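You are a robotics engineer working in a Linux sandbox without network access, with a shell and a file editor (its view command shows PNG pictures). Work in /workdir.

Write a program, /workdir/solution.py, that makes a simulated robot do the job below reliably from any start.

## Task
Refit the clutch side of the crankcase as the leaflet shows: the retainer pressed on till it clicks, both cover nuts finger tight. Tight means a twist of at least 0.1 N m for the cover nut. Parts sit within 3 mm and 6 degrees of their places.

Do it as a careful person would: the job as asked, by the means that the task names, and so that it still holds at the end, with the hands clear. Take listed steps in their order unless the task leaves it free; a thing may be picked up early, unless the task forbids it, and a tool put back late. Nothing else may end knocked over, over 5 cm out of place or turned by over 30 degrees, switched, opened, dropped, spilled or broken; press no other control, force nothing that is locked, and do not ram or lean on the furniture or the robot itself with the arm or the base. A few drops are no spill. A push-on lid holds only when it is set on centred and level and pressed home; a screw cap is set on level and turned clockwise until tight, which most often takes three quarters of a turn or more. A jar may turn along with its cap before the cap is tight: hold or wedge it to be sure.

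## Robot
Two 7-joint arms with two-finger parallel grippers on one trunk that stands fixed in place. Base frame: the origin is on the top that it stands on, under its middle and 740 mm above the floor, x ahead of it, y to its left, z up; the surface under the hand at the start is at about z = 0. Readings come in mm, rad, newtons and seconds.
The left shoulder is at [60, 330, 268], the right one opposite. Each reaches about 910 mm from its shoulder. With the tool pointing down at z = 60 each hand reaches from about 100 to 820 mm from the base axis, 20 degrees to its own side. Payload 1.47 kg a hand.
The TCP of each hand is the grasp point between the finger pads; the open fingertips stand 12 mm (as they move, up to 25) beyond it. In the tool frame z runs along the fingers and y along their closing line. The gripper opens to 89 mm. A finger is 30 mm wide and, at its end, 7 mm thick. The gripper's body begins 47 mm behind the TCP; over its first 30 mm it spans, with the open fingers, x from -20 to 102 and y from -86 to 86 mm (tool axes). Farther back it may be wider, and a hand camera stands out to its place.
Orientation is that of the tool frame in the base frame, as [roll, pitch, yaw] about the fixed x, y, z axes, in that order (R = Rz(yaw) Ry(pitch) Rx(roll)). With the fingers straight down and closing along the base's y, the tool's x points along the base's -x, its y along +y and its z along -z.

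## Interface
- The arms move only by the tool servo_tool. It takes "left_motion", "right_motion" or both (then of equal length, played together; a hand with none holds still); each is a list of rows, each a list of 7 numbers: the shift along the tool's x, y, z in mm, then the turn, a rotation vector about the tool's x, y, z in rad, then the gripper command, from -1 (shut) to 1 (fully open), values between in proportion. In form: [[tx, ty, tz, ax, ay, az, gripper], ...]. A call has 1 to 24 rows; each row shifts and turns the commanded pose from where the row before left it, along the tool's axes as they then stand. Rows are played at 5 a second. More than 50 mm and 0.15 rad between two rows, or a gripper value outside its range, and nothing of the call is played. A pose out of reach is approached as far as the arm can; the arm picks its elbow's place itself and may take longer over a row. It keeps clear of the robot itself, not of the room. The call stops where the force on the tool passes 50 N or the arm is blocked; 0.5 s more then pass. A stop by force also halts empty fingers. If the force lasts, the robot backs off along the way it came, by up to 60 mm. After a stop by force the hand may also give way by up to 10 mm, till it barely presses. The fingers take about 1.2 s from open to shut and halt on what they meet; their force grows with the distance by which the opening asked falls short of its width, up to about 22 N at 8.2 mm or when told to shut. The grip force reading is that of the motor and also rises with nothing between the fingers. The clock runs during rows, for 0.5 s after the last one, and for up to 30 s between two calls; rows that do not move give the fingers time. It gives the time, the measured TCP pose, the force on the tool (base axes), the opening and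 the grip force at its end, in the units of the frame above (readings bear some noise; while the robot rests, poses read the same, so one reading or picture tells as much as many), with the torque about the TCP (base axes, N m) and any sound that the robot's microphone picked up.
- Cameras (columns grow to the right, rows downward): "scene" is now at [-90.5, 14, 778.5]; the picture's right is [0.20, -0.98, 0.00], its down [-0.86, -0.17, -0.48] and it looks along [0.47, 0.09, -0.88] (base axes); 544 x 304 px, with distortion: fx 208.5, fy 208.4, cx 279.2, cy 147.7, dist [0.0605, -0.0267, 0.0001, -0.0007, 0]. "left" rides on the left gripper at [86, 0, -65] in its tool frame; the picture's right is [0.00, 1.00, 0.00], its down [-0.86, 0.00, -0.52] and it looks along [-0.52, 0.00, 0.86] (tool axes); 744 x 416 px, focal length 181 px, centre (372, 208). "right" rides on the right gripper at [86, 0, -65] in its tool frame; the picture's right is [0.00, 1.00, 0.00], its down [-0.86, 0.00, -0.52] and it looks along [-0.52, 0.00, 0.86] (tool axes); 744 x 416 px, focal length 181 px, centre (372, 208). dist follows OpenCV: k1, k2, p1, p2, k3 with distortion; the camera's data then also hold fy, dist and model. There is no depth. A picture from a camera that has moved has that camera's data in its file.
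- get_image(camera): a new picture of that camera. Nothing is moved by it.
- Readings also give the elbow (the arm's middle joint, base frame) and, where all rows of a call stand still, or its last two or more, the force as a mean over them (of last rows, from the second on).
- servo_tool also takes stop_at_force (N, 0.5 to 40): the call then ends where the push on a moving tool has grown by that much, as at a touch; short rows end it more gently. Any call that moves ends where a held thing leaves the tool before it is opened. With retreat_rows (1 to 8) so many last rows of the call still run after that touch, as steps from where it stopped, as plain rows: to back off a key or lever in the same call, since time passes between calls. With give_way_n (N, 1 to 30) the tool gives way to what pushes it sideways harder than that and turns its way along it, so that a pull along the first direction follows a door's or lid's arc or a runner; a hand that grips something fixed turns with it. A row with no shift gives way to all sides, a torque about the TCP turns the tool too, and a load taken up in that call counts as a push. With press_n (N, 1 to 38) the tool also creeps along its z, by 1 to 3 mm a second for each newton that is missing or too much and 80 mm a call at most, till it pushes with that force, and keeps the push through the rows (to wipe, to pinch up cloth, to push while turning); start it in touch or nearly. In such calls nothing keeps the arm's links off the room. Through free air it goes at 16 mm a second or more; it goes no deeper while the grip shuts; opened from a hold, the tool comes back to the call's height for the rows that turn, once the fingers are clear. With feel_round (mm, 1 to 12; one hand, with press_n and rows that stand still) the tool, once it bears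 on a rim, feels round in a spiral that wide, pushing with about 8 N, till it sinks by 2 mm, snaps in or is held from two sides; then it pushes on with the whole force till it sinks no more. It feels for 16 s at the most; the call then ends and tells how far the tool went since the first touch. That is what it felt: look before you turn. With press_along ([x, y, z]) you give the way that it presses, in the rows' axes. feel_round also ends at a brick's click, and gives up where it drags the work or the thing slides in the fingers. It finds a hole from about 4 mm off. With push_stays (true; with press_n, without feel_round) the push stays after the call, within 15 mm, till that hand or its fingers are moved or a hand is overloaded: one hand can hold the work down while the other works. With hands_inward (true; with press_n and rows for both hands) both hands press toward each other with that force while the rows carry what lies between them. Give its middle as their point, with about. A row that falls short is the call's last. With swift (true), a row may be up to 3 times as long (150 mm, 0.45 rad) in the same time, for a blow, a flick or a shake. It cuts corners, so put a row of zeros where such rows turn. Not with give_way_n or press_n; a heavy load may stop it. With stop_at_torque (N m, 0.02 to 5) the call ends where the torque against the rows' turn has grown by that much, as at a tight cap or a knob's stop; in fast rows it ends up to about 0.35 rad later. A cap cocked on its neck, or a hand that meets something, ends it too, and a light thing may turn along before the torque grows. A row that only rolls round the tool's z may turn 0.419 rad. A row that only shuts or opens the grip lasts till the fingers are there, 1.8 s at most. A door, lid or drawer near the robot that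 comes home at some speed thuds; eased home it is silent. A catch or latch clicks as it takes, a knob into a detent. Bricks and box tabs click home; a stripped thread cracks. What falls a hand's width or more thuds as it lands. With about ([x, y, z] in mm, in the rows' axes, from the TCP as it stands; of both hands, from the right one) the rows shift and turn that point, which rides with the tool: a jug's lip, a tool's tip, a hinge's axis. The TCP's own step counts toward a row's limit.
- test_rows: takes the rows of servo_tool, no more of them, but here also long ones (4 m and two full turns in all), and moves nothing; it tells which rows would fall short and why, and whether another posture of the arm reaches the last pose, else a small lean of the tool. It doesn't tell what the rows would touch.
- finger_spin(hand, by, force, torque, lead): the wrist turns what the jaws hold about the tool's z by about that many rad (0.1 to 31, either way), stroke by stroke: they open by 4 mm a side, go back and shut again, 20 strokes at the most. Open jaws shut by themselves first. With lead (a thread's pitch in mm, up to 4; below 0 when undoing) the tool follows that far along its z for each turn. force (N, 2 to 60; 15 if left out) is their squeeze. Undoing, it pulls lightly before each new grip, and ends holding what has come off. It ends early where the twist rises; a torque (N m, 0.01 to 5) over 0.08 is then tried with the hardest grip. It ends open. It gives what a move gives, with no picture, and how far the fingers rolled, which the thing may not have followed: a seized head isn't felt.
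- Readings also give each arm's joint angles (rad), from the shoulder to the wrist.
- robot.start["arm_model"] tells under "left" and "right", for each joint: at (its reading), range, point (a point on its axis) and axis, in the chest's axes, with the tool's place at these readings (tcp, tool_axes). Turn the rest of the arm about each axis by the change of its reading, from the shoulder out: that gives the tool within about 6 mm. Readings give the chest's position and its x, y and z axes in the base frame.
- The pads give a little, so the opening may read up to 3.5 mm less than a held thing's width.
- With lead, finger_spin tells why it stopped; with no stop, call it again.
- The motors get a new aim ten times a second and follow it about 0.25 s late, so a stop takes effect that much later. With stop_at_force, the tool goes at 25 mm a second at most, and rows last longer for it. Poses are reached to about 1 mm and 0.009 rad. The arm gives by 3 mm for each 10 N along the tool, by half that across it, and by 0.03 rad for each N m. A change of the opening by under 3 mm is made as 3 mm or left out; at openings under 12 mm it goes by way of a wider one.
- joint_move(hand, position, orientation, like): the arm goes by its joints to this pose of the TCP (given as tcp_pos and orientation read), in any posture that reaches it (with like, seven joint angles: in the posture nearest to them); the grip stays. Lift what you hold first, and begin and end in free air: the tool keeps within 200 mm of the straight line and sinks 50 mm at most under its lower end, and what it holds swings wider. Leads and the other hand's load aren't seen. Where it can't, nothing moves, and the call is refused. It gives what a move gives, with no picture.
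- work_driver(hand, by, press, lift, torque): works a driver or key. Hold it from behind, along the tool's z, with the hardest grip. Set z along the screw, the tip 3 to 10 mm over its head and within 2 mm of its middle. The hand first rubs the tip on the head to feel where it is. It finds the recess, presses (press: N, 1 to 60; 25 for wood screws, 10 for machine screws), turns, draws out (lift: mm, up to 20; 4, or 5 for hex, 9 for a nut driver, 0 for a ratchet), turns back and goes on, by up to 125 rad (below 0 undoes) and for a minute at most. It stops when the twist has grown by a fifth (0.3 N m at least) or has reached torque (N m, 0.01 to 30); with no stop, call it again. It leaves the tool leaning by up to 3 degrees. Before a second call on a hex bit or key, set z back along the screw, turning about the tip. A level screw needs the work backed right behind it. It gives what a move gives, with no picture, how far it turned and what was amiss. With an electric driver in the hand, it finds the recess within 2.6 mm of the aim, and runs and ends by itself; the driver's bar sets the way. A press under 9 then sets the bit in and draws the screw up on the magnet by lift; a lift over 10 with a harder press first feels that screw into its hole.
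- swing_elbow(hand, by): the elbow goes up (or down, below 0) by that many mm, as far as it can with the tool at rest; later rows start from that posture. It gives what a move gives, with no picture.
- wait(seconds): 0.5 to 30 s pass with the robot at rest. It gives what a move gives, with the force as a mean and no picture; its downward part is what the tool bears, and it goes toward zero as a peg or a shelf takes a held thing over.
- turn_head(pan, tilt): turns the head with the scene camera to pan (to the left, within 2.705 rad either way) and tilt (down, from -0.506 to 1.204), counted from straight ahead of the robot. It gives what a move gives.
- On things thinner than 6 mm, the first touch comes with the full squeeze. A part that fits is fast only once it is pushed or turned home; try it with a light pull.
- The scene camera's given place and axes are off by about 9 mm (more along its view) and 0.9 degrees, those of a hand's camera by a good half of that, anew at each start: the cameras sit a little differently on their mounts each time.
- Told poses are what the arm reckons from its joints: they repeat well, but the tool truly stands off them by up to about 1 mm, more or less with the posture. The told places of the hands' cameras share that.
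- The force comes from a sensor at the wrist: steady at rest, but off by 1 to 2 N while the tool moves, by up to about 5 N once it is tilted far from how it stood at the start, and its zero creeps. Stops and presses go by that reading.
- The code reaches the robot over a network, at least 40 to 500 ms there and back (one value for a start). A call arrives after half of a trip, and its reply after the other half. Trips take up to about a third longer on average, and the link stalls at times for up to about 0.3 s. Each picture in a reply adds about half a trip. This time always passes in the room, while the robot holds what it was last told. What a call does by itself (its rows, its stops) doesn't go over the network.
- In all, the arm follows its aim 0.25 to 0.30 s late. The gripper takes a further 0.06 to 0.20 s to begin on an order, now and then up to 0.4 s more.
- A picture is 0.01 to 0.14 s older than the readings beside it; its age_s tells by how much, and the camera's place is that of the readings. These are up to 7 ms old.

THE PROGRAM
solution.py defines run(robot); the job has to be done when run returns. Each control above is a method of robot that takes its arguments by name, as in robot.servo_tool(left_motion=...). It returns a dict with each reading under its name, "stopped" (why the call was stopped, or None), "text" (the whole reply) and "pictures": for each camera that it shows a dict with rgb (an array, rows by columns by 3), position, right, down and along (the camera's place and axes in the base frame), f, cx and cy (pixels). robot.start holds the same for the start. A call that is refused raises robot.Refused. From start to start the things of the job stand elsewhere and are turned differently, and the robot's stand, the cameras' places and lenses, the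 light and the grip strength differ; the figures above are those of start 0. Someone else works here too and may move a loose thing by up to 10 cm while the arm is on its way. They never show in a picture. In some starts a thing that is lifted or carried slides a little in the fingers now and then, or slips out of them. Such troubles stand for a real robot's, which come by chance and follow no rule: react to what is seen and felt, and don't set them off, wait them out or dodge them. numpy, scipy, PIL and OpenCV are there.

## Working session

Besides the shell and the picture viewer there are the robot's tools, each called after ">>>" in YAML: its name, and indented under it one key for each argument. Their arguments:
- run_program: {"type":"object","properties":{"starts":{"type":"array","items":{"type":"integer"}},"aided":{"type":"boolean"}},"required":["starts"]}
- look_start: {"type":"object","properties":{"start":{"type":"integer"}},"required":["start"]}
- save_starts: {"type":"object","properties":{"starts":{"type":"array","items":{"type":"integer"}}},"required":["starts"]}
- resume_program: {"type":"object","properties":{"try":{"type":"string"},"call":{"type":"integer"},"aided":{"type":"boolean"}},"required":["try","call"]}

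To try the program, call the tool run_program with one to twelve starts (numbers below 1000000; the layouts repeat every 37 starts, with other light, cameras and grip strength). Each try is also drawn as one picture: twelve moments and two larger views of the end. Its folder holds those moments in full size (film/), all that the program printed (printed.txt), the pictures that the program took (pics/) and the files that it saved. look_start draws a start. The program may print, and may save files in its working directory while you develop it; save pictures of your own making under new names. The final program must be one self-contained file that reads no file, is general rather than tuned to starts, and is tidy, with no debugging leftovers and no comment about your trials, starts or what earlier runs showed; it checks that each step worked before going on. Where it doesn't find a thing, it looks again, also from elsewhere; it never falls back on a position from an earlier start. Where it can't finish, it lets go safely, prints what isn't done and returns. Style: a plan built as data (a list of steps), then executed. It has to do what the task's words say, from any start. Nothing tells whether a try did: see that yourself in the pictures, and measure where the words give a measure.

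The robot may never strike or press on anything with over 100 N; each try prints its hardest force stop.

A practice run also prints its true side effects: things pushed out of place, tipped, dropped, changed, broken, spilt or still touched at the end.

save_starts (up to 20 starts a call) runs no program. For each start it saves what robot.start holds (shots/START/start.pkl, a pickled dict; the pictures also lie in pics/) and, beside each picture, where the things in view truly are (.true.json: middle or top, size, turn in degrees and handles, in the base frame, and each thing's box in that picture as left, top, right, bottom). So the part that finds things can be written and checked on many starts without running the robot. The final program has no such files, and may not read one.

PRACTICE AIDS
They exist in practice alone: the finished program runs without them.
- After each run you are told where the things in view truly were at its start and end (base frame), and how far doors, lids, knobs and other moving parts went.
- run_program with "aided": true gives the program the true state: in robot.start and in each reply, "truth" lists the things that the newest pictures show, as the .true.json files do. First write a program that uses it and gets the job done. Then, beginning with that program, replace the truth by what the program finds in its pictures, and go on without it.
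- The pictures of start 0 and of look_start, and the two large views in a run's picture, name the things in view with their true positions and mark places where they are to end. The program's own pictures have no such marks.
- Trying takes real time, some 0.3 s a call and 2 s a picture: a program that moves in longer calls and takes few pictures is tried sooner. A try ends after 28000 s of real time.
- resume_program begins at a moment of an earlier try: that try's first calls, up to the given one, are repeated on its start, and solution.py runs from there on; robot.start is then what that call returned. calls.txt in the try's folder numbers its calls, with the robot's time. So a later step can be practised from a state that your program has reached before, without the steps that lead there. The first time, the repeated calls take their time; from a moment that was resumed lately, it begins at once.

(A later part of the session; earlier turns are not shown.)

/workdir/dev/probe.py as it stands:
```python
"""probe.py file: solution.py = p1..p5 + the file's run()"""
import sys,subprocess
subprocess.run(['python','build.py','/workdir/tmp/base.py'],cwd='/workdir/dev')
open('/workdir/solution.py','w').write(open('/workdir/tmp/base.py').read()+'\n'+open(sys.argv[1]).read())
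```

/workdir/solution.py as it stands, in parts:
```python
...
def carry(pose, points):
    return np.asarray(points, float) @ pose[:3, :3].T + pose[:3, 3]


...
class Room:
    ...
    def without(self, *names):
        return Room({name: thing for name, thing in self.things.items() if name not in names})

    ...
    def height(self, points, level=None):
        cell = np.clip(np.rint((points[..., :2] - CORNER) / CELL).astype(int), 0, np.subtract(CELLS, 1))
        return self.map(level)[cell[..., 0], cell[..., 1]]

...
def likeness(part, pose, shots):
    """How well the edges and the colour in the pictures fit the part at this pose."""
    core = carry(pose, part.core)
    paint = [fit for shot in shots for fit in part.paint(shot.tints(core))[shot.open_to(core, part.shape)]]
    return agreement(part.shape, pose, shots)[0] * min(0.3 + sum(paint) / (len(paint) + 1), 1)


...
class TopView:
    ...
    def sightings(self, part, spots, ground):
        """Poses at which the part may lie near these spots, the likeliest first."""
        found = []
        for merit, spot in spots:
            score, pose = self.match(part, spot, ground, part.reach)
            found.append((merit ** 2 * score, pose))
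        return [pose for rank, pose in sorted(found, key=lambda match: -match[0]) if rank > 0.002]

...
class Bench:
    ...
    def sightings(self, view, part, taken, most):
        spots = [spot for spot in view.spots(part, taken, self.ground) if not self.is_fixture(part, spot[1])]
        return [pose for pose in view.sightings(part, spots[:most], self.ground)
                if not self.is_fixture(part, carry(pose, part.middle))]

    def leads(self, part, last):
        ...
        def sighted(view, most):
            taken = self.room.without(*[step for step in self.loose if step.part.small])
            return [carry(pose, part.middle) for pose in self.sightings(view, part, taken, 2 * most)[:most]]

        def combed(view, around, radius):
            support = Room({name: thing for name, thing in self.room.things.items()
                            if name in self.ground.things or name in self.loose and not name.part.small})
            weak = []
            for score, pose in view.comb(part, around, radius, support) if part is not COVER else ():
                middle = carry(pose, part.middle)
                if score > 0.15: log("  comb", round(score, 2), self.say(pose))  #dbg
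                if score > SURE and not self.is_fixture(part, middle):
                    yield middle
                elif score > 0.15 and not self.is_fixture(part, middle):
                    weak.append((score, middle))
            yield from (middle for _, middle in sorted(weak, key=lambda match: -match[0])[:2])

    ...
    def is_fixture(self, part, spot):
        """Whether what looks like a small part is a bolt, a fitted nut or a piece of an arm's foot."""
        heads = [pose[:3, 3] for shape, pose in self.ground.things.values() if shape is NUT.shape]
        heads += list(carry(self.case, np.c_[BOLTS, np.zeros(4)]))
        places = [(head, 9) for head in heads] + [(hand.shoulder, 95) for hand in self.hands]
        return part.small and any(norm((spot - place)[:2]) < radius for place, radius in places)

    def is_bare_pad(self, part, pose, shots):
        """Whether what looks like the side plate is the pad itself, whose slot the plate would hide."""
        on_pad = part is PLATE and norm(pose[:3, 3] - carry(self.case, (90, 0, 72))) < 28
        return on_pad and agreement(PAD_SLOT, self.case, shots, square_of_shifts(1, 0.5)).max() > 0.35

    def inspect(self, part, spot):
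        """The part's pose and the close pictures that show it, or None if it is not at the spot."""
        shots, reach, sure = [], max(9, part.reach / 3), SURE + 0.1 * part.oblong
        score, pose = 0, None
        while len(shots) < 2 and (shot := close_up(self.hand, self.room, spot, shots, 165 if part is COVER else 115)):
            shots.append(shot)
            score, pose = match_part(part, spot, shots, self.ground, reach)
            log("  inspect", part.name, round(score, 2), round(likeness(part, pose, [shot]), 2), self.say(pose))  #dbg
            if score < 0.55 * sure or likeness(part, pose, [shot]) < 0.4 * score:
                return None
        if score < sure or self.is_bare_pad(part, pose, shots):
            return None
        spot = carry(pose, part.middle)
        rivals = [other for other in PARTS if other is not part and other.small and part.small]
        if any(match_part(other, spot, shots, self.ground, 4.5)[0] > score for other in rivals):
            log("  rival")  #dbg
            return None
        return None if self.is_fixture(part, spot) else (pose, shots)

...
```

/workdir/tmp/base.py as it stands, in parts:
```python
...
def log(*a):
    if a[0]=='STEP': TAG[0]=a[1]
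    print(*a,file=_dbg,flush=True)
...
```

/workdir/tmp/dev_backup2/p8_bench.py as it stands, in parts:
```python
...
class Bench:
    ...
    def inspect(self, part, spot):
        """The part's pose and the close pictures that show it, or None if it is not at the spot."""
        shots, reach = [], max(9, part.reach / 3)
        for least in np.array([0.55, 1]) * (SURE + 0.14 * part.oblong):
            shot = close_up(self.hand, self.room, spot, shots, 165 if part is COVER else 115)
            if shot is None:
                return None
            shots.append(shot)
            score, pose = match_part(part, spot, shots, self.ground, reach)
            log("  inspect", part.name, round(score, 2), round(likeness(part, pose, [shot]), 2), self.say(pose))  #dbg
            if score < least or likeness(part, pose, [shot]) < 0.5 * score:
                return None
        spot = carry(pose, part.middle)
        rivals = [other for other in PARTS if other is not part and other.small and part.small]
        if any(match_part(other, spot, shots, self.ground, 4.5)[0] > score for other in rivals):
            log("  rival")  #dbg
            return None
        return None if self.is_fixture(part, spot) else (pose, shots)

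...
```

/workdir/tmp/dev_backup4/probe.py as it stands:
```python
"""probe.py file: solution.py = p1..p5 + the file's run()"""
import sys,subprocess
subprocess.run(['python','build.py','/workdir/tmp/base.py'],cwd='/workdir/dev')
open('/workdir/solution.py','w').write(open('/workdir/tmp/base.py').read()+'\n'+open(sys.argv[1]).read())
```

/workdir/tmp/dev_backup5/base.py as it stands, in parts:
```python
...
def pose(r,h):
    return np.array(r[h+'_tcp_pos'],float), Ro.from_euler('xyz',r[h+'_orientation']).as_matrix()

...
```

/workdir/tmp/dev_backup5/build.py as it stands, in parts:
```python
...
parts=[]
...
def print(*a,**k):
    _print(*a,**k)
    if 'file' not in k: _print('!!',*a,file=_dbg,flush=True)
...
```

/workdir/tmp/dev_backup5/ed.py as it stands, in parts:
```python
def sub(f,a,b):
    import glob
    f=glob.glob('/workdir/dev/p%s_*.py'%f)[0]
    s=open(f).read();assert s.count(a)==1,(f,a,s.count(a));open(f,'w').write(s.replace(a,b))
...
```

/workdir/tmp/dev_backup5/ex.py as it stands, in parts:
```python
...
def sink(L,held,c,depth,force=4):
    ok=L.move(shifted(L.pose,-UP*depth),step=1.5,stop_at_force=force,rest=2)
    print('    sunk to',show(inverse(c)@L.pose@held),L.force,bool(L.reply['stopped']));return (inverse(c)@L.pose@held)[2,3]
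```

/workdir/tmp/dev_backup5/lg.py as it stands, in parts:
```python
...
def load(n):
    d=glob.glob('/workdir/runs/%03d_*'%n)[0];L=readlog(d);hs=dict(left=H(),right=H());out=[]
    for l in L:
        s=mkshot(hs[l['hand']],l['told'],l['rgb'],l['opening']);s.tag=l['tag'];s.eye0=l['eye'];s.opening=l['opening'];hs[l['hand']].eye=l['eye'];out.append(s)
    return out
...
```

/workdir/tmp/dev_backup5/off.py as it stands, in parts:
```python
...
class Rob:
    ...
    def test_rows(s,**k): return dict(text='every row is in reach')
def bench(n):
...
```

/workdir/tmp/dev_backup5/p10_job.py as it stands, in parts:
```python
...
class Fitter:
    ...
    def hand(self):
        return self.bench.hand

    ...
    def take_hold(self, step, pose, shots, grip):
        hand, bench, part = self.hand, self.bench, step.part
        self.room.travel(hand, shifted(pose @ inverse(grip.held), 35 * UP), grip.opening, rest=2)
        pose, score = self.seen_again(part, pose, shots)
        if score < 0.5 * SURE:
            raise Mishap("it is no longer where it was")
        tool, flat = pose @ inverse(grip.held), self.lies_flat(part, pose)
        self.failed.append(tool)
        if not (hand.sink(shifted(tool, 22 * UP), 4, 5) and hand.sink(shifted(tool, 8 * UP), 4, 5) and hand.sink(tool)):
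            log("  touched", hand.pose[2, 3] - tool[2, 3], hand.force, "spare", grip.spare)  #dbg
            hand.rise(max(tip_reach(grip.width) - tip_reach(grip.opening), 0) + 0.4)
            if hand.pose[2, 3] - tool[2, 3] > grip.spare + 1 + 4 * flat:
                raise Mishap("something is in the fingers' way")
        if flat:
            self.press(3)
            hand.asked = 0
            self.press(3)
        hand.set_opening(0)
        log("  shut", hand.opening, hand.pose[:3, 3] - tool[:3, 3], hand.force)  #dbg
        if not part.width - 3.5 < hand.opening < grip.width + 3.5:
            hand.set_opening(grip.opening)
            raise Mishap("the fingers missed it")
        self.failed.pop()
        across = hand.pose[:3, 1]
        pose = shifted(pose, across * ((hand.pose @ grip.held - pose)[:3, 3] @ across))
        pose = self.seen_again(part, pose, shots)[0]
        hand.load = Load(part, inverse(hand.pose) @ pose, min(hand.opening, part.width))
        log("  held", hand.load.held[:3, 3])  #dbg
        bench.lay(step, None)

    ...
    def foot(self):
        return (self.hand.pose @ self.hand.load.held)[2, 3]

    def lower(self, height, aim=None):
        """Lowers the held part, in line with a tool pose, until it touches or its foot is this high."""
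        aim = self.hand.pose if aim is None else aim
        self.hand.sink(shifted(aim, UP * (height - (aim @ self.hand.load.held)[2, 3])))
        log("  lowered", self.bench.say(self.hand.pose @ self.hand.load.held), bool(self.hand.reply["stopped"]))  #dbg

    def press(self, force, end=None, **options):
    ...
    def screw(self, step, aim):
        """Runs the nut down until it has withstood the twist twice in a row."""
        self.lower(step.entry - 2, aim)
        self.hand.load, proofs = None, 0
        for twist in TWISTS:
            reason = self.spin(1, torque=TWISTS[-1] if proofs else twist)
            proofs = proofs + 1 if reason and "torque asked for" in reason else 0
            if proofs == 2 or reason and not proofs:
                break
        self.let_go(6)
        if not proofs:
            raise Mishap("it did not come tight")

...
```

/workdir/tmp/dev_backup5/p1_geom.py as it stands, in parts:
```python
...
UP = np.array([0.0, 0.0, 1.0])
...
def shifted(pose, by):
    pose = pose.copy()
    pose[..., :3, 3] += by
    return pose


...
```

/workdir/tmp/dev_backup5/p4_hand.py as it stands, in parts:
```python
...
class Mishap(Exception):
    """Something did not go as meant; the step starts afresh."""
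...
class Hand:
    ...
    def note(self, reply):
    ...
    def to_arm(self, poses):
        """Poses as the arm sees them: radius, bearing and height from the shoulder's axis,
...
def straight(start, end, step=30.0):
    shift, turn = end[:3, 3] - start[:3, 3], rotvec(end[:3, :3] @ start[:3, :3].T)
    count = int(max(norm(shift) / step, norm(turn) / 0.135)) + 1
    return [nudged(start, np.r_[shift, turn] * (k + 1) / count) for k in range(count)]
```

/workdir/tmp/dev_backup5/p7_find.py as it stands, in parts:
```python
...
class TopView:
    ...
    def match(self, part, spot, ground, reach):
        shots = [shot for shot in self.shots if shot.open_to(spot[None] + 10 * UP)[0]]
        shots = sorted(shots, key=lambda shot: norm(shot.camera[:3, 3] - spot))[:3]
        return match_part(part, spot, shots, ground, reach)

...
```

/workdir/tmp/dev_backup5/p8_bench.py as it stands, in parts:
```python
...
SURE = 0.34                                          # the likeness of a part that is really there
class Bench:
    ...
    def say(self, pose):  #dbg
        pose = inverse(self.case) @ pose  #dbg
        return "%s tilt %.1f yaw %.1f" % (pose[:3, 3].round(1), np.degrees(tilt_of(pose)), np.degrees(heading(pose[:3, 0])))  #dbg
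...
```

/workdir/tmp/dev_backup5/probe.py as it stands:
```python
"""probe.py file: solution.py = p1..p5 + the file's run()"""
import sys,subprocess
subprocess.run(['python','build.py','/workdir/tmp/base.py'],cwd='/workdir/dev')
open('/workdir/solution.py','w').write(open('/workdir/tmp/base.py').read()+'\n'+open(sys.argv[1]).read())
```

View /workdir/tmp/a.png

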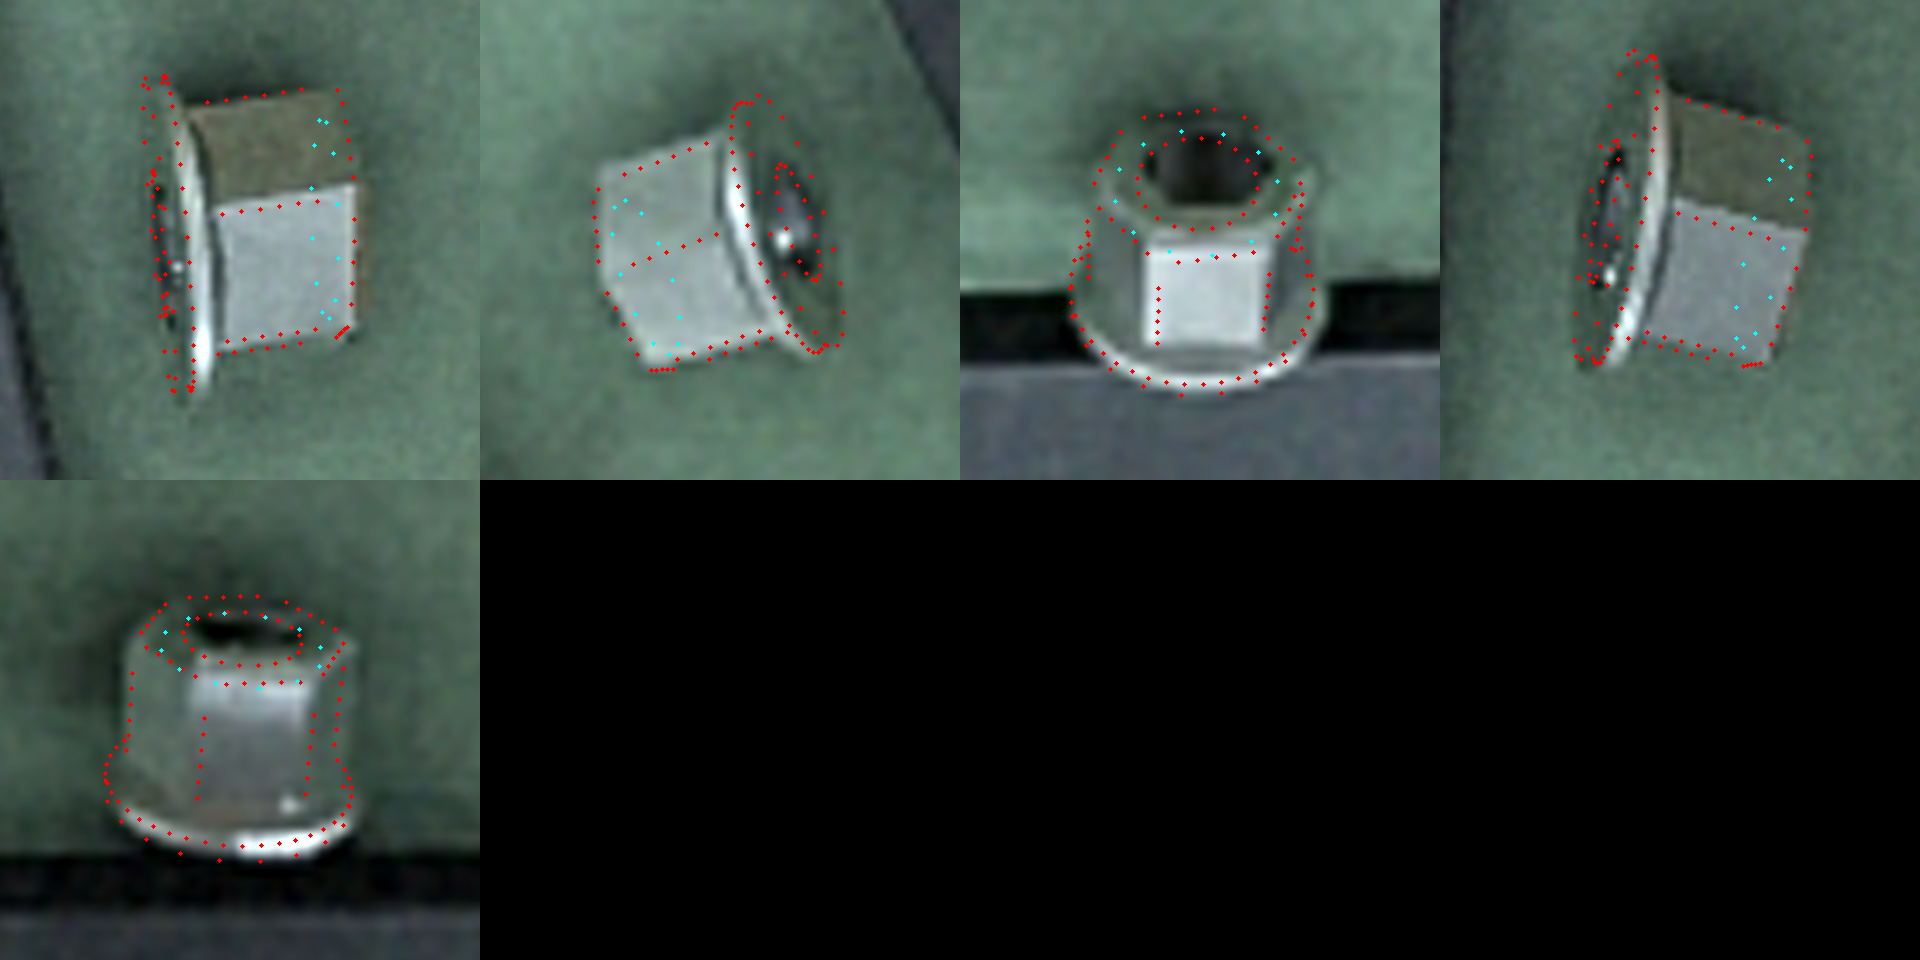

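```bash
cd /workdir; cat > tmp/st.py <<'E'
import glob,re,numpy as np
rows=[];ag=[]
for d in sorted(glob.glob('runs/02[0-9]_*')+glob.glob('runs/03[0-9]_*')):
    try: L=open(d+'/debug.txt').read().split('\n')
    except: continue
    last=None;first=False
    for i,l in enumerate(L):
        m=re.match(r'  inspect ([a-z ]+) (-?[\d.]+) (-?[\d.]+) \[(.*?)\] tilt ([\d.]+)',l)
        if m:
            p=np.array(m.group(4).split(),float);s=float(m.group(2));last=(m.group(1),s);first=True
            if m.group(1) in('cover nut','retainer','needle bearing') and 0.15<s<0.4 and p[2]<(11 if float(m.group(5))>40 else 3) and not(-95<p[0]<185 and abs(p[1])<72): rows.append((d[5:],m.group(1),s,m.group(3),p,m.group(5)))
        m=re.match(r'  again \[.*\] (-?[\d.]+)',l)
        if m and first and last: ag.append((round(float(m.group(1))/last[1],2),float(m.group(1)),last,d[5:]));first=False
for r in rows: print(*r)
print(sorted(ag)[:14],len(ag))
E
python tmp/st.py | cut -c1-900
```

```text
020_start40 needle bearing 0.39 0.43 [-340.3  -86.4    6.9] 91.5
020_start40 needle bearing 0.32 0.27 [-339.8  -86.8    5.9] 86.5
020_start40 needle bearing 0.2 -0.0 [-175.6  140.2   -2.5] 0.0
020_start40 needle bearing 0.37 0.26 [-340.3  -87.5    7.3] 88.3
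020_start40 needle bearing 0.33 0.37 [-339.7  -86.8    5.6] 87.4
020_start40 needle bearing 0.33 0.34 [-340.2  -86.5    7. ] 89.9
020_start40 needle bearing 0.33 0.4 [-110.9   96.9    0.7] 19.3
020_start40 needle bearing 0.35 0.26 [-340.3  -87.4    7.5] 88.7
020_start40 needle bearing 0.37 0.41 [-339.7  -86.6    6.8] 83.9
020_start40 needle bearing 0.38 0.33 [-339.4  -86.7    5.7] 84.1
020_start40 needle bearing 0.33 0.37 [-340.3  -86.9    7.7] 89.0
020_start40 needle bearing 0.38 0.42 [-340.5  -87.1    8.6] 88.3
020_start40 needle bearing 0.39 0.37 [-340.5  -87.1    8.6] 88.4
020_start59 cover nut 0.33 0.36 [ 311.3 -116.9    6.6] 84.6
020_start59 cover nut 0.27 0.31 [ 310.6 -116.2    6.4] 92.3
020_start59 cover nut 0.33 0.34 [ 310.9 -116.2    7.5] 89.1
020_start59 cover nut 0.38 0.42 [ 310.9 -115.5    7.8] 89.3
020_start59 cover nut 0.3 0.43 [311.6 157.3  -6.4] 0.0
020_start71 needle bearing 0.37 0.41 [-142.2  127.5    6.3] 88.5
020_start71 needle bearing 0.38 0.3 [-143.4  127.5    7.3] 90.2
020_start71 needle bearing 0.37 0.41 [-142.5  127.4    5.5] 89.0
023_start40 needle bearing 0.39 0.43 [-340.5  -86.3    6.7] 90.4
023_start47 cover nut 0.34 0.38 [ 294.1 -302.5   10.8] 49.1
023_start57 cover nut 0.29 0.33 [-253.7  226.9    7.7] 69.3
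023_start57 cover nut 0.31 0.35 [-254.8  227.6    8.6] 80.2
023_start71 retainer 0.23 0.27 [ 23.2 -92.    2.9] 22.3
023_start71 retainer 0.22 0.19 [ 29.3 -92.   10. ] 73.1
023_start71 retainer 0.21 0.19 [ 28.8 -91.9   9.6] 72.9
023_start71 retainer 0.3 0.35 [ 21.  -86.2   9.5] 135.8
023_start71 retainer 0.25 0.25 [ 29.2 -92.2   9.8] 72.8
023_start71 retainer 0.19 0.19 [ 21.5 -86.9  -0.6] 0.0
023_start71 retainer 0.17 0.23 [ 23.1 -88.2  -4.1] 0.0
027_start39 needle bearing 0.35 0.35 [  31.5 -142.7    2.8] 0.0
027_start39 needle bearing 0.31 0.37 [  24.4 -144.4    4.8] 86.9
027_start43 needle bearing 0.26 -0.0 [  87.6 -123.2   -0.3] 0.0
031_start248 needle bearing 0.28 -0.0 [  2.2 129.7   1. ] 0.0
032_start52 needle bearing 0.33 0.28 [  12.9 -112.6    0.9] 0.0
032_start52 needle bearing 0.17 0.21 [213.  -59.6  10.6] 56.7
032_start52 needle bearing 0.23 0.27 [214.9 -56.   10.9] 61.5
034_start61 retainer 0.38 0.34 [-174.2  -48.1    8. ] 40.8
034_start70 needle bearing 0.21 -0.0 [-224.4  130.5    1.2] 0.0
034_start70 needle bearing 0.39 0.25 [-46.8 158.7  -0.2] 0.0
034_start70 cover nut 0.28 0.32 [192.8  -5.9   7.6] 90.2
034_start70 cover nut 0.37 0.32 [191.2  -5.7   8.3] 94.9
034_start70 cover nut 0.28 0.32 [191.7  -5.7   7.7] 91.5
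034_start70 cover nut 0.23 0.31 [197.4   0.5  10.5] 72.0
034_start70 cover nut 0.31 0.35 [191.6  -6.2   6.8] 92.4
034_start70 cover nut 0.25 0.2 [191.2  -6.    9.5] 94.0
034_start70 cover nut 0.36 0.44 [191.6  -6.8   4.9] 99.0
[(-0.02, -0.02, ('cover', 0.82), '031_start72'), (0.01, 0.01, ('needle bearing', 0.75), '027_start39'), (0.02, 0.01, ('cover nut', 0.62), '023_start63'), (0.43, 0.16, ('cover nut', 0.37), '034_start70'), (0.47, 0.19, ('cover nut', 0.4), '020_start59'), (0.49, 0.35, ('retainer', 0.71), '031_start248'), (0.51, 0.19, ('rim sprocket', 0.37), '032_start56'), (0.52, 0.32, ('retainer', 0.62), '023_start63'), (0.54, 0.35, ('retainer', 0.65), '034_start68'), (0.54, 0.41, ('retainer', 0.76), '027_start46'), (0.56, 0.35, ('clutch drum', 0.63), '031_start91'), (0.56, 0.36, ('retainer', 0.64), '032_start37'), (0.56, 0.39, ('clutch drum', 0.7), '034_start67'), (0.58, 0.29, ('clutch drum', 0.5), '031_start145')] 423
```

```bash
cd /workdir/dev; cat > ../tmp/pr3.py <<'E'
def run(robot):
    robot.start.setdefault("arm_model", {"left": {"point": [0, [60, 330, 0]]}, "right": {"point": [0, [60, -330, 0]]}})
    robot.start.update(robot.wait(seconds=0.5))
    h = Hand(robot, "left", {}); h.asked = 27
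    print(h.pose[:3,3], h.joints, h.to_arm(h.pose), h.force)
    p = h.pose.copy()
    for dz in (13, 27):
        ok = h.sink(shifted(p, -dz * UP), 4, 5)
        print(ok, h.pose[:3,3], h.joints, h.force, h.reply["text"][:400])
E
python probe.py ../tmp/pr3.py
```

```text
2064 lines
```

>>> resume_program:
  try: "034_start69"
  call: 284

```text
start 69: the program ran to its end; ended at 696 s after 3 calls; force stops 0; side effects: none; picture: runs/035_start69/film.png
truly, at the start (base frame, mm): needle bearing middle [565.0, 540.0, 15.0], turned 72.0 degrees; clutch drum middle [466.0, 651.0, 13.0], turned -161.0 degrees; rim sprocket middle [603.0, 590.0, 14.0], turned -145.0 degrees; steel side plate middle [294.0, 450.0, 23.0], turned -108.0 degrees; sprocket cover middle [372.0, 143.0, 18.0], turned -125.0 degrees; push-on retainer middle [599.0, 677.0, 5.0], turned 136.0 degrees; cover nut middle [268.0, 184.0, 6.0], turned 169.0 degrees; cover nut middle [215.0, 201.0, 6.0], turned -141.0 degrees; narrow parts board middle [281.0, 408.0, 11.0], turned -108.0 degrees; square parts board middle [706.0, 588.0, 8.0], turned -143.0 degrees
truly, at the end (base frame, mm): sprocket cover middle [510.0, 437.0, 89.0], turned -133.0 degrees; cover nut middle [215.0, 201.0, 6.0], turned -141.0 degrees; narrow parts board middle [281.0, 408.0, 11.0], turned -108.0 degrees
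[215.7 200.9  62.2] [ 0.52 -0.73  0.29  3.16  0.3   0.7  -0.42] [202.32  -0.69  62.2   -0.24   0.     0.  ] [ 0.  -0.2  0.2]
False [215.7 201.   57. ] [ 0.45 -0.71  0.41  3.16  0.42  0.69 -0.49] [ 0.3  0.  -0.3] time: 695.0
left_tcp_pos: [215.7, 201.0, 57.0]
left_orientation: [-3.136, -0.004, -0.932]
left_wrist_force: [0.3, 0.0, -0.3]
left_torque: [-0.02, 0.06, 0.02]
left_gripper_width: 26.7
left_finger_force: 0.0
left_joint angles: [0.45, -0.712, 0.414, 3.159, 0.419, 0.689, -0.49]
left_elbow: [-89.1, 378.0, 521.2]
left hand out of reach, approached as far as the arm can: row 3 (row 3: the arm would meet 
False [215.5 201.1  56.8] [ 0.45 -0.71  0.41  3.16  0.42  0.69 -0.49] [ 0.5  0.1 -0.4] time: 695.8
left_tcp_pos: [215.5, 201.1, 56.8]
left_orientation: [-3.138, -0.004, -0.932]
left_wrist_force: [0.5, 0.1, -0.4]
left_torque: [-0.02, 0.08, 0.02]
left_gripper_width: 26.7
left_finger_force: 0.2
left_joint angles: [0.45, -0.712, 0.414, 3.161, 0.419, 0.689, -0.49]
left_elbow: [-89.1, 378.0, 521.2]
left hand out of reach, approached as far as the arm can: row 1 (row 1: the arm would meet
```

```bash
cd /workdir/dev; cat > ../tmp/pr3.py <<'E'
def run(robot):
    robot.start.setdefault("arm_model", {"left": {"point": [0, [60, 330, 0]]}, "right": {"point": [0, [60, -330, 0]]}})
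    robot.start.update(robot.wait(seconds=0.5))
    h = Hand(robot, "left", {}); h.asked = 27
    p = h.pose.copy()
    end = shifted(p, -35 * UP)
    print(robot.test_rows(left_motion=h.rows([end]))["text"][:400])
    print(robot.test_rows(left_motion=h.rows(straight(p, end, 4)))["text"][:400])
    for dz in (13, 35):
        ok = h.sink(shifted(p, -dz * UP), 4, 5)
        print(ok, h.pose[:3,3], h.joints, h.reply["text"].split("left_elbow")[1][:400])
    for by in (-60, -60):
        r = robot.swing_elbow(hand="left", by=by); h.note(r); print(h.joints, h.elbow, h.pose[:3,3])
        ok = h.sink(end, 4, 5)
        print(ok, h.pose[:3,3], h.joints, h.reply["text"].split("left_elbow")[1][:400])
        if ok: break
E
python probe.py ../tmp/pr3.py
```

```text
2064 lines
```

>>> resume_program:
  try: "034_start69"
  call: 284

```text
start 69: the program ran to its end; ended at 700 s after 9 calls; force stops 0; side effects: none; picture: runs/036_start69/film.png
truly, at the start (base frame, mm): needle bearing middle [565.0, 540.0, 15.0], turned 72.0 degrees; clutch drum middle [466.0, 651.0, 13.0], turned -161.0 degrees; rim sprocket middle [603.0, 590.0, 14.0], turned -145.0 degrees; steel side plate middle [294.0, 450.0, 23.0], turned -108.0 degrees; sprocket cover middle [372.0, 143.0, 18.0], turned -125.0 degrees; push-on retainer middle [599.0, 677.0, 5.0], turned 136.0 degrees; cover nut middle [268.0, 184.0, 6.0], turned 169.0 degrees; cover nut middle [215.0, 201.0, 6.0], turned -141.0 degrees; narrow parts board middle [281.0, 408.0, 11.0], turned -108.0 degrees; square parts board middle [706.0, 588.0, 8.0], turned -143.0 degrees
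truly, at the end (base frame, mm): sprocket cover middle [510.0, 437.0, 89.0], turned -133.0 degrees; cover nut middle [215.0, 201.0, 6.0], turned -141.0 degrees; narrow parts board middle [281.0, 408.0, 11.0], turned -108.0 degrees
left hand would fall short: row 1 (row 1: the arm would meet the robot's body; short by 30.0 mm and 0.0 rad; another posture of the arm reaches the last pose)
left hand would fall short: row 3, 4, 5, 6, 7, 8, 9 (row 3: the arm would meet the robot's body; short by 4.0 mm and 0.0 rad; another posture of the arm reaches the last pose)
False [215.6 201.3  57. ] [ 0.45 -0.71  0.41  3.16  0.41  0.69 -0.49] : [-89.0, 378.9, 521.0]
left hand out of reach, approached as far as the arm can: row 3 (row 3: the arm would meet the robot's body; short by 3.0 mm and 0.0 rad)
right_tcp_pos: [203.6, -150.4, 619.6]
right_orientation: [-3.141, -0.002, 3.142]
right_wrist_force: [0.1, 1.0, 0.0]
right_torque: [-0.12, 0.02, -0.01]
right_gripper_width: 88.8
right_finger_force: 0.0
right_joint angles: [0.794, -0.264, 0
False [215.6 201.3  57. ] [ 0.45 -0.71  0.41  3.16  0.41  0.69 -0.49] : [-89.0, 378.9, 521.0]
left hand out of reach, approached as far as the arm can: row 1 (row 1: the arm would meet the robot's body; short by 4.0 mm and 0.0 rad)
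right_tcp_pos: [203.5, -150.4, 619.7]
right_orientation: [-3.141, -0.002, 3.142]
right_wrist_force: [0.2, 0.9, 0.1]
right_torque: [-0.11, 0.04, -0.01]
right_gripper_width: 88.8
right_finger_force: 0.1
right_joint angles: [0.794, -0.264, 0
[ 0.45 -0.71  0.41  3.16  0.41  0.69 -0.49] [-89.  378.9 521. ] [215.6 201.3  57. ]
False [215.6 201.3  57. ] [ 0.45 -0.71  0.41  3.16  0.41  0.69 -0.49] : [-89.0, 378.9, 521.0]
left hand out of reach, approached as far as the arm can: row 1 (row 1: the arm would meet the robot's body; short by 4.0 mm and 0.0 rad)
right_tcp_pos: [203.5, -150.4, 619.6]
right_orientation: [-3.141, -0.002, 3.142]
right_wrist_force: [0.1, 0.8, 0.0]
right_torque: [-0.09, 0.02, -0.02]
right_gripper_width: 88.8
right_finger_force: 0.2
right_joint angles: [0.794, -0.264, 0
[ 0.45 -0.71  0.41  3.16  0.41  0.69 -0.49] [-89.  378.9 521. ] [215.6 201.3  57. ]
False [215.6 201.3  57. ] [ 0.45 -0.71  0.41  3.16  0.41  0.69 -0.49] : [-89.0, 378.9, 521.0]
left hand out of reach, approached as far as the arm can: row 1 (row 1: the arm would meet the robot's body; short by 4.0 mm and 0.0 rad)
right_tcp_pos: [203.5, -150.4, 619.6]
right_orientation: [-3.141, -0.002, 3.142]
right_wrist_force: [0.1, 0.9, -0.1]
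right_torque: [-0.1, 0.02, -0.02]
right_gripper_width: 88.8
right_finger_force: 0.0
right_joint angles: [0.794, -0.264, 0
```

```bash
cd /workdir/dev; cat ed.py; cat > fx.py <<'E'
from ed import *
sub(10,"""        self.lower(step.entry - 2, aim)
        self.hand.load, proofs = None, 0
""","""        if not self.lower(step.entry - 4.5, aim) and self.foot() > step.entry - 6:
            raise Mishap("it does not meet the stud")
        self.hand.load, proofs = None, 0
""")
sub(10,'''        """Lowers the held part, in line with a tool pose, until it touches or its foot is this high."""
        aim = self.hand.pose if aim is None else aim
        self.hand.sink(shifted(aim, UP * (height - (aim @ self.hand.load.held)[2, 3])))
        log("  lowered", self.bench.say(self.hand.pose @ self.hand.load.held), bool(self.hand.reply["stopped"]))  #dbg
''','''        """Lowers the held part, in line with a tool pose, until its foot is this high. Tells whether it touched."""
        aim = self.hand.pose if aim is None else aim
        free = self.hand.sink(shifted(aim, UP * (height - (aim @ self.hand.load.held)[2, 3])))
        log("  lowered", self.bench.say(self.hand.pose @ self.hand.load.held), not free)  #dbg
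        return not free
''')
sub(10,"if score < 0.5 * SURE:","if score < 0.3 * SURE:")
E
python fx.py; grep -n "on_stud" p10_job.py
```

```text
def sub(f,a,b):
    import glob
    f=glob.glob('/workdir/dev/p%s_*.py'%f)[0]
    s=open(f).read();assert s.count(a)==1,(f,a,s.count(a));open(f,'w').write(s.replace(a,b))
def between(f,a,b,new):
    import glob
    f=glob.glob('/workdir/dev/p%s_*.py'%f)[0]
    s=open(f).read();assert s.count(a)==1,(f,a,s.count(a));i=s.index(a);j=s.index(b,i+1) if b else len(s);open(f,'w').write(s[:i]+new+s[j:])
378:            on_stud = step.finish == "screw" and at_seat and off_seat < 3 and tilt_of(pose) < 0.25
379:            if tilt_of(pose) < LEVEL or on_stud:
387:            grip = self.choose_grip(step, pose, on_stud or not at_seat)
397:            if on_stud and trust and grip.direct:
399:            if on_stud:
```

```bash
cd /workdir/dev; cat > fx.py <<'E'
from ed import *
sub(10,"if not self.lower(step.entry - 4.5, aim) and self.foot() > step.entry - 6:","if self.foot() > step.entry and not self.lower(step.entry - 4.5, aim):")
sub(8,'''    def is_bare_pad(self''','''    def bulky(self):
        """The room without its small loose parts."""
        return self.room.without(*[step for step in self.loose if step.part.small])

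    def sure_from(self, part, pose):
        """The likeness that proves a part; less for one on its side on the bare bench, which it mirrors."""
        middle = carry(pose, part.middle)
        lying = part.small and abs(pose[2, 2]) < 0.4 and middle[2] < 11.5 and not self.bulky().height(middle)
        return SURE + 0.1 * part.oblong - 0.11 * lying

    def is_bare_pad(self''')
sub(8,'''            taken = self.room.without(*[step for step in self.loose if step.part.small])
            return [carry(pose, part.middle) for pose in self.sightings(view, part, taken, 2 * most)[:most]]
''','''            return [carry(pose, part.middle) for pose in self.sightings(view, part, self.bulky(), 2 * most)[:most]]
''')
sub(8,'''                if score > SURE and not self.is_fixture(part, middle):
                    yield middle
                elif score > 0.15 and not self.is_fixture(part, middle):
                    weak.append((score, middle))
''','''                if score < 0.15 or self.is_fixture(part, middle):
                    continue
                if score > min(self.sure_from(part, pose), SURE):
                    yield middle
                else:
                    weak.append((score, middle))
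''')
sub(8,'''        shots, reach, sure = [], max(9, part.reach / 3), SURE + 0.1 * part.oblong
        score, pose = 0, None
''','''        shots, reach = [], max(9, part.reach / 3)
''')
sub(8,'''            if score < 0.55 * sure or likeness(part, pose, [shot]) < 0.4 * score:
                return None
        if score < sure or self.is_bare_pad(part, pose, shots):
''','''            if score < 0.55 * self.sure_from(part, pose) or likeness(part, pose, [shot]) < 0.4 * score:
                return None
        if not shots or score < self.sure_from(part, pose) or self.is_bare_pad(part, pose, shots):
''')
E
python fx.py; python build.py drop=bearing,drum,sprocket,retainer; grep -n "sprocket" ../solution.py | tail -5
```

```text
2095 lines
269:def sprocket_cover():
1075:SPROCKET = Part("rim sprocket", rim_sprocket(), black, ring_of(15.8, 5), (10, 18, 23, 30),
1081:COVER = Part("cover", sprocket_cover(), orange, np.r_[ring_of(33, 20), ring_of(14, 20, (90, 0))],
1591:    Step("rim sprocket on the splines", SPROCKET, (0, 0, 69), 84.5, "slide", (0, 29, 78), 76.5, keyed=True),
2079:DROP=['bearing', 'drum', 'sprocket', 'retainer'];_rng=np.random.default_rng();_done=set();_line_up=Fitter.line_up
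```

>>> run_program:
  starts: [73,101,75,76,78,79,80,83]

```text
start 73: the program ran to its end; ended at 1246 s after 570 calls; force stops 0; side effects: none; picture: runs/037_start73/film.png
truly, at the start (base frame, mm): needle bearing middle [293.0, 457.0, 7.0], turned 54.0 degrees; clutch drum middle [655.0, 557.0, 18.0], turned -133.0 degrees; rim sprocket middle [396.0, 565.0, 4.0], turned -124.0 degrees; steel side plate middle [179.0, 143.0, 23.0], turned -132.0 degrees; sprocket cover middle [269.0, 29.0, 18.0], turned -143.0 degrees; push-on retainer middle [533.0, 432.0, 15.0], turned -10.0 degrees; cover nut middle [217.0, 296.0, 6.0], turned 157.0 degrees; clutch leaflet middle [614.0, 73.0, 133.0], turned -130.0 degrees; square parts board middle [622.0, 454.0, 8.0], turned -106.0 degrees
truly, at the end (base frame, mm): sprocket cover middle [370.0, 294.0, 89.0], turned -135.0 degrees; cover nut middle [345.0, 270.0, 101.0], turned 118.0 degrees; cover nut middle [317.0, 242.0, 101.0], turned 118.0 degrees; narrow parts board middle [149.0, 111.0, 11.0], turned -132.0 degrees; clutch leaflet middle [614.0, 73.0, 133.0], turned -130.0 degrees; square parts board middle [622.0, 453.0, 8.0], turned -106.0 degrees
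needle bearing on the shaft: TEST DROP
clutch drum on the bearing: it slipped out of the fingers
clutch drum on the bearing: TEST DROP
rim sprocket on the splines: TEST DROP
retainer pressed on: TEST DROP
All is fitted and checked.

start 101: the program ran to its end; ended at 1614 s after 684 calls; force stops 0; side effects: none; picture: runs/037_start101/film.png
truly, at the start (base frame, mm): needle bearing middle [574.0, 312.0, 7.0], turned -100.0 degrees; clutch drum middle [629.0, 440.0, 13.0], turned -13.0 degrees; rim sprocket middle [467.0, 627.0, 13.0], turned -26.0 degrees; steel side plate middle [220.0, 318.0, 23.0], turned -109.0 degrees; sprocket cover middle [322.0, 2.0, 18.0], turned -41.0 degrees; push-on retainer middle [367.0, 469.0, 5.0], turned 12.0 degrees; cover nut middle [339.0, 352.0, 14.0], turned 130.0 degrees; cover nut middle [476.0, 245.0, 6.0], turned 160.0 degrees; clutch leaflet middle [657.0, 115.0, 133.0], turned -129.0 degrees; square parts board middle [555.0, 595.0, 8.0], turned -129.0 degrees
truly, at the end (base frame, mm): sprocket cover middle [440.0, 364.0, 89.0], turned -135.0 degrees; cover nut middle [387.0, 313.0, 101.0], turned -108.0 degrees; cover nut middle [416.0, 341.0, 101.0], turned 133.0 degrees; narrow parts board middle [206.0, 276.0, 11.0], turned -109.0 degrees; clutch leaflet middle [657.0, 115.0, 133.0], turned -129.0 degrees; square parts board middle [555.0, 595.0, 8.0], turned -129.0 degrees
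needle bearing on the shaft: TEST DROP
clutch drum on the bearing: TEST DROP
rim sprocket on the splines: TEST DROP
retainer pressed on: TEST DROP
first cover nut tight: it has shifted in the fingers
All is fitted and checked.

start 75: the program ran to its end; ended at 1173 s after 456 calls; force stops 0; side effects: none; picture: runs/037_start75/film.png
truly, at the start (base frame, mm): needle bearing middle [505.0, 578.0, 7.0], turned -114.0 degrees; clutch drum middle [803.0, 588.0, 20.0], turned -121.0 degrees; rim sprocket middle [634.0, 763.0, 4.0], turned -99.0 degrees; steel side plate middle [284.0, 412.0, 23.0], turned -107.0 degrees; sprocket cover middle [424.0, 43.0, 18.0], turned 97.0 degrees; push-on retainer middle [704.0, 396.0, 5.0], turned -130.0 degrees; cover nut middle [392.0, 492.0, 6.0], turned 162.0 degrees; cover nut middle [527.0, 245.0, 6.0], turned -179.0 degrees; narrow parts board middle [271.0, 370.0, 11.0], turned -107.0 degrees
truly, at the end (base frame, mm): sprocket cover middle [511.0, 435.0, 89.0], turned -135.0 degrees; cover nut middle [486.0, 412.0, 101.0], turned 88.0 degrees; cover nut middle [458.0, 383.0, 101.0], turned -154.0 degrees; narrow parts board middle [271.0, 370.0, 11.0], turned -107.0 degrees; clutch leaflet middle [774.0, 188.0, 133.0], turned -138.0 degrees; square parts board middle [707.0, 630.0, 8.0], turned -139.0 degrees
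needle bearing on the shaft: TEST DROP
clutch drum on the bearing: TEST DROP
rim sprocket on the splines: TEST DROP
retainer pressed on: TEST DROP
All is fitted and checked.

start 76: the program ran to its end; ended at 1174 s after 494 calls; force stops 0; side effects: none; picture: runs/037_start76/film.png
truly, at the start (base frame, mm): needle bearing middle [412.0, 216.0, 7.0], turned 149.0 degrees; clutch drum middle [631.0, 684.0, 13.0], turned 21.0 degrees; rim sprocket middle [352.0, 470.0, 4.0], turned -44.0 degrees; steel side plate middle [173.0, 162.0, 23.0], turned -130.0 degrees; sprocket cover middle [250.0, 38.0, 18.0], turned 29.0 degrees; push-on retainer middle [307.0, 433.0, 5.0], turned 177.0 degrees; cover nut middle [205.0, 310.0, 6.0], turned 105.0 degrees; cover nut middle [377.0, 123.0, 6.0], turned 59.0 degrees; clutch leaflet middle [597.0, 53.0, 133.0], turned -146.0 degrees; square parts board middle [589.0, 493.0, 8.0], turned -135.0 degrees
truly, at the end (base frame, mm): sprocket cover middle [406.0, 328.0, 89.0], turned -135.0 degrees; cover nut middle [380.0, 306.0, 101.0], turned 133.0 degrees; cover nut middle [352.0, 277.0, 101.0], turned 56.0 degrees; narrow parts board middle [144.0, 128.0, 11.0], turned -130.0 degrees; clutch leaflet middle [597.0, 52.0, 133.0], turned -146.0 degrees; square parts board middle [589.0, 493.0, 8.0], turned -135.0 degrees
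needle bearing on the shaft: TEST DROP
clutch drum on the bearing: TEST DROP
clutch drum on the bearing: it has shifted in the fingers
rim sprocket on the splines: TEST DROP
rim sprocket on the splines: it slipped out of the fingers
retainer pressed on: TEST DROP
All is fitted and checked.

start 78: the program ran to its end; ended at 1244 s after 512 calls; force stops 0; side effects: none; picture: runs/037_start78/film.png
truly, at the start (base frame, mm): needle bearing middle [602.0, 387.0, 17.0], turned -97.0 degrees; clutch drum middle [598.0, 638.0, 13.0], turned 174.0 degrees; rim sprocket middle [310.0, 448.0, 4.0], turned 119.0 degrees; steel side plate middle [127.0, 200.0, 23.0], turned -148.0 degrees; sprocket cover middle [157.0, -69.0, 18.0], turned 15.0 degrees; push-on retainer middle [477.0, 229.0, 5.0], turned 133.0 degrees; cover nut middle [359.0, 131.0, 6.0], turned -97.0 degrees; cover nut middle [140.0, 104.0, 6.0], turned -177.0 degrees; clutch leaflet middle [667.0, 161.0, 133.0], turned -125.0 degrees; square parts board middle [569.0, 420.0, 8.0], turned -141.0 degrees
truly, at the end (base frame, mm): steel side plate middle [330.0, 256.0, 71.0], turned -135.0 degrees; sprocket cover middle [371.0, 294.0, 89.0], turned -135.0 degrees; cover nut middle [345.0, 270.0, 101.0], turned -62.0 degrees; cover nut middle [317.0, 242.0, 101.0], turned -123.0 degrees; narrow parts board middle [89.0, 177.0, 11.0], turned -148.0 degrees; clutch leaflet middle [667.0, 161.0, 133.0], turned -125.0 degrees; square parts board middle [569.0, 420.0, 8.0], turned -141.0 degrees
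needle bearing on the shaft: TEST DROP
clutch drum on the bearing: TEST DROP
rim sprocket on the splines: TEST DROP
rim sprocket on the splines: it slipped out of the fingers
retainer pressed on: TEST DROP
first cover nut tight: it slipped out of the fingers
All is fitted and checked.

start 79: the program ran to its end; ended at 1369 s after 597 calls; force stops 0; side effects: none; picture: runs/037_start79/film.png
truly, at the start (base frame, mm): needle bearing middle [711.0, 335.0, 7.0], turned 147.0 degrees; clutch drum middle [564.0, 314.0, 13.0], turned -78.0 degrees; rim sprocket middle [682.0, 579.0, 14.0], turned 53.0 degrees; steel side plate middle [244.0, 218.0, 23.0], turned -123.0 degrees; sprocket cover middle [318.0, 86.0, 18.0], turned -137.0 degrees; push-on retainer middle [759.0, 414.0, 5.0], turned -138.0 degrees; cover nut middle [459.0, 232.0, 6.0], turned 30.0 degrees; cover nut middle [318.0, 355.0, 9.0], turned 61.0 degrees; clutch leaflet middle [585.0, 51.0, 133.0], turned -140.0 degrees; narrow parts board middle [220.0, 181.0, 11.0], turned -123.0 degrees; square parts board middle [618.0, 542.0, 8.0], turned -136.0 degrees
truly, at the end (base frame, mm): sprocket cover middle [441.0, 364.0, 89.0], turned -135.0 degrees; cover nut middle [416.0, 341.0, 101.0], turned 14.0 degrees; cover nut middle [387.0, 313.0, 101.0], turned -169.0 degrees; narrow parts board middle [220.0, 181.0, 11.0], turned -123.0 degrees; clutch leaflet middle [585.0, 51.0, 133.0], turned -140.0 degrees; square parts board middle [618.0, 542.0, 8.0], turned -136.0 degrees
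needle bearing on the shaft: TEST DROP
clutch drum on the bearing: TEST DROP
rim sprocket on the splines: TEST DROP
retainer pressed on: TEST DROP
retainer pressed on: it slipped out of the fingers
retainer pressed on: the fingers missed it
All is fitted and checked.

start 80: the program ran to its end; ended at 3138 s after 1588 calls; force stops 0; side effects: none; picture: runs/037_start80/film.png
truly, at the start (base frame, mm): needle bearing middle [316.0, 416.0, 7.0], turned -63.0 degrees; clutch drum middle [328.0, 529.0, 13.0], turned -75.0 degrees; rim sprocket middle [604.0, 665.0, 14.0], turned -126.0 degrees; steel side plate middle [199.0, 295.0, 23.0], turned -107.0 degrees; sprocket cover middle [315.0, 12.0, 18.0], turned -68.0 degrees; push-on retainer middle [577.0, 329.0, 5.0], turned -163.0 degrees; clutch leaflet middle [614.0, 173.0, 133.0], turned -135.0 degrees; square parts board middle [641.0, 580.0, 8.0], turned -137.0 degrees; narrow parts board middle [186.0, 253.0, 11.0], turned -107.0 degrees
truly, at the end (base frame, mm): clutch drum middle [397.0, 583.0, 13.0], turned 39.0 degrees; rim sprocket middle [604.0, 665.0, 14.0], turned -126.0 degrees; steel side plate middle [199.0, 295.0, 23.0], turned -107.0 degrees; sprocket cover middle [315.0, 12.0, 18.0], turned -68.0 degrees; push-on retainer middle [577.0, 329.0, 5.0], turned -163.0 degrees; cover nut middle [87.0, 114.0, 6.0], turned -160.0 degrees; cover nut middle [62.0, 181.0, 6.0], turned 66.0 degrees
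needle bearing on the shaft: TEST DROP
clutch drum on the bearing: TEST DROP
clutch drum on the bearing: it could not be gripped squarely
clutch drum on the bearing: it could not be gripped squarely
clutch drum on the bearing: it could not be gripped squarely
clutch drum on the bearing: it could not be gripped squarely
clutch drum on the bearing: it could not be gripped squarely
clutch drum on the bearing: it could not be gripped squarely
clutch drum on the bearing: it could not be gripped squarely
Not done: clutch drum on the bearing; rim sprocket on the splines; retainer pressed on; side plate on the studs; cover on the studs; first cover nut tight; second cover nut tight

start 83: the program ran to its end; ended at 1340 s after 533 calls; force stops 0; side effects: none; picture: runs/037_start83/film.png
truly, at the start (base frame, mm): needle bearing middle [692.0, 499.0, 17.0], turned -75.0 degrees; clutch drum middle [601.0, 323.0, 13.0], turned -31.0 degrees; rim sprocket middle [320.0, 480.0, 4.0], turned 77.0 degrees; steel side plate middle [263.0, 210.0, 23.0], turned -138.0 degrees; sprocket cover middle [294.0, 15.0, 18.0], turned -104.0 degrees; push-on retainer middle [775.0, 562.0, 15.0], turned -175.0 degrees; cover nut middle [571.0, 245.0, 6.0], turned 89.0 degrees; cover nut middle [187.0, 304.0, 6.0], turned -3.0 degrees; narrow parts board middle [230.0, 180.0, 11.0], turned -138.0 degrees
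truly, at the end (base frame, mm): sprocket cover middle [476.0, 400.0, 89.0], turned -135.0 degrees; cover nut middle [423.0, 348.0, 101.0], turned 10.0 degrees; cover nut middle [451.0, 376.0, 101.0], turned -106.0 degrees; narrow parts board middle [230.0, 180.0, 11.0], turned -138.0 degrees; clutch leaflet middle [745.0, 194.0, 133.0], turned -133.0 degrees; square parts board middle [704.0, 520.0, 8.0], turned -122.0 degrees
needle bearing on the shaft: TEST DROP
clutch drum on the bearing: TEST DROP
rim sprocket on the splines: TEST DROP
retainer pressed on: TEST DROP
retainer pressed on: the fingers missed it
All is fitted and checked.
```

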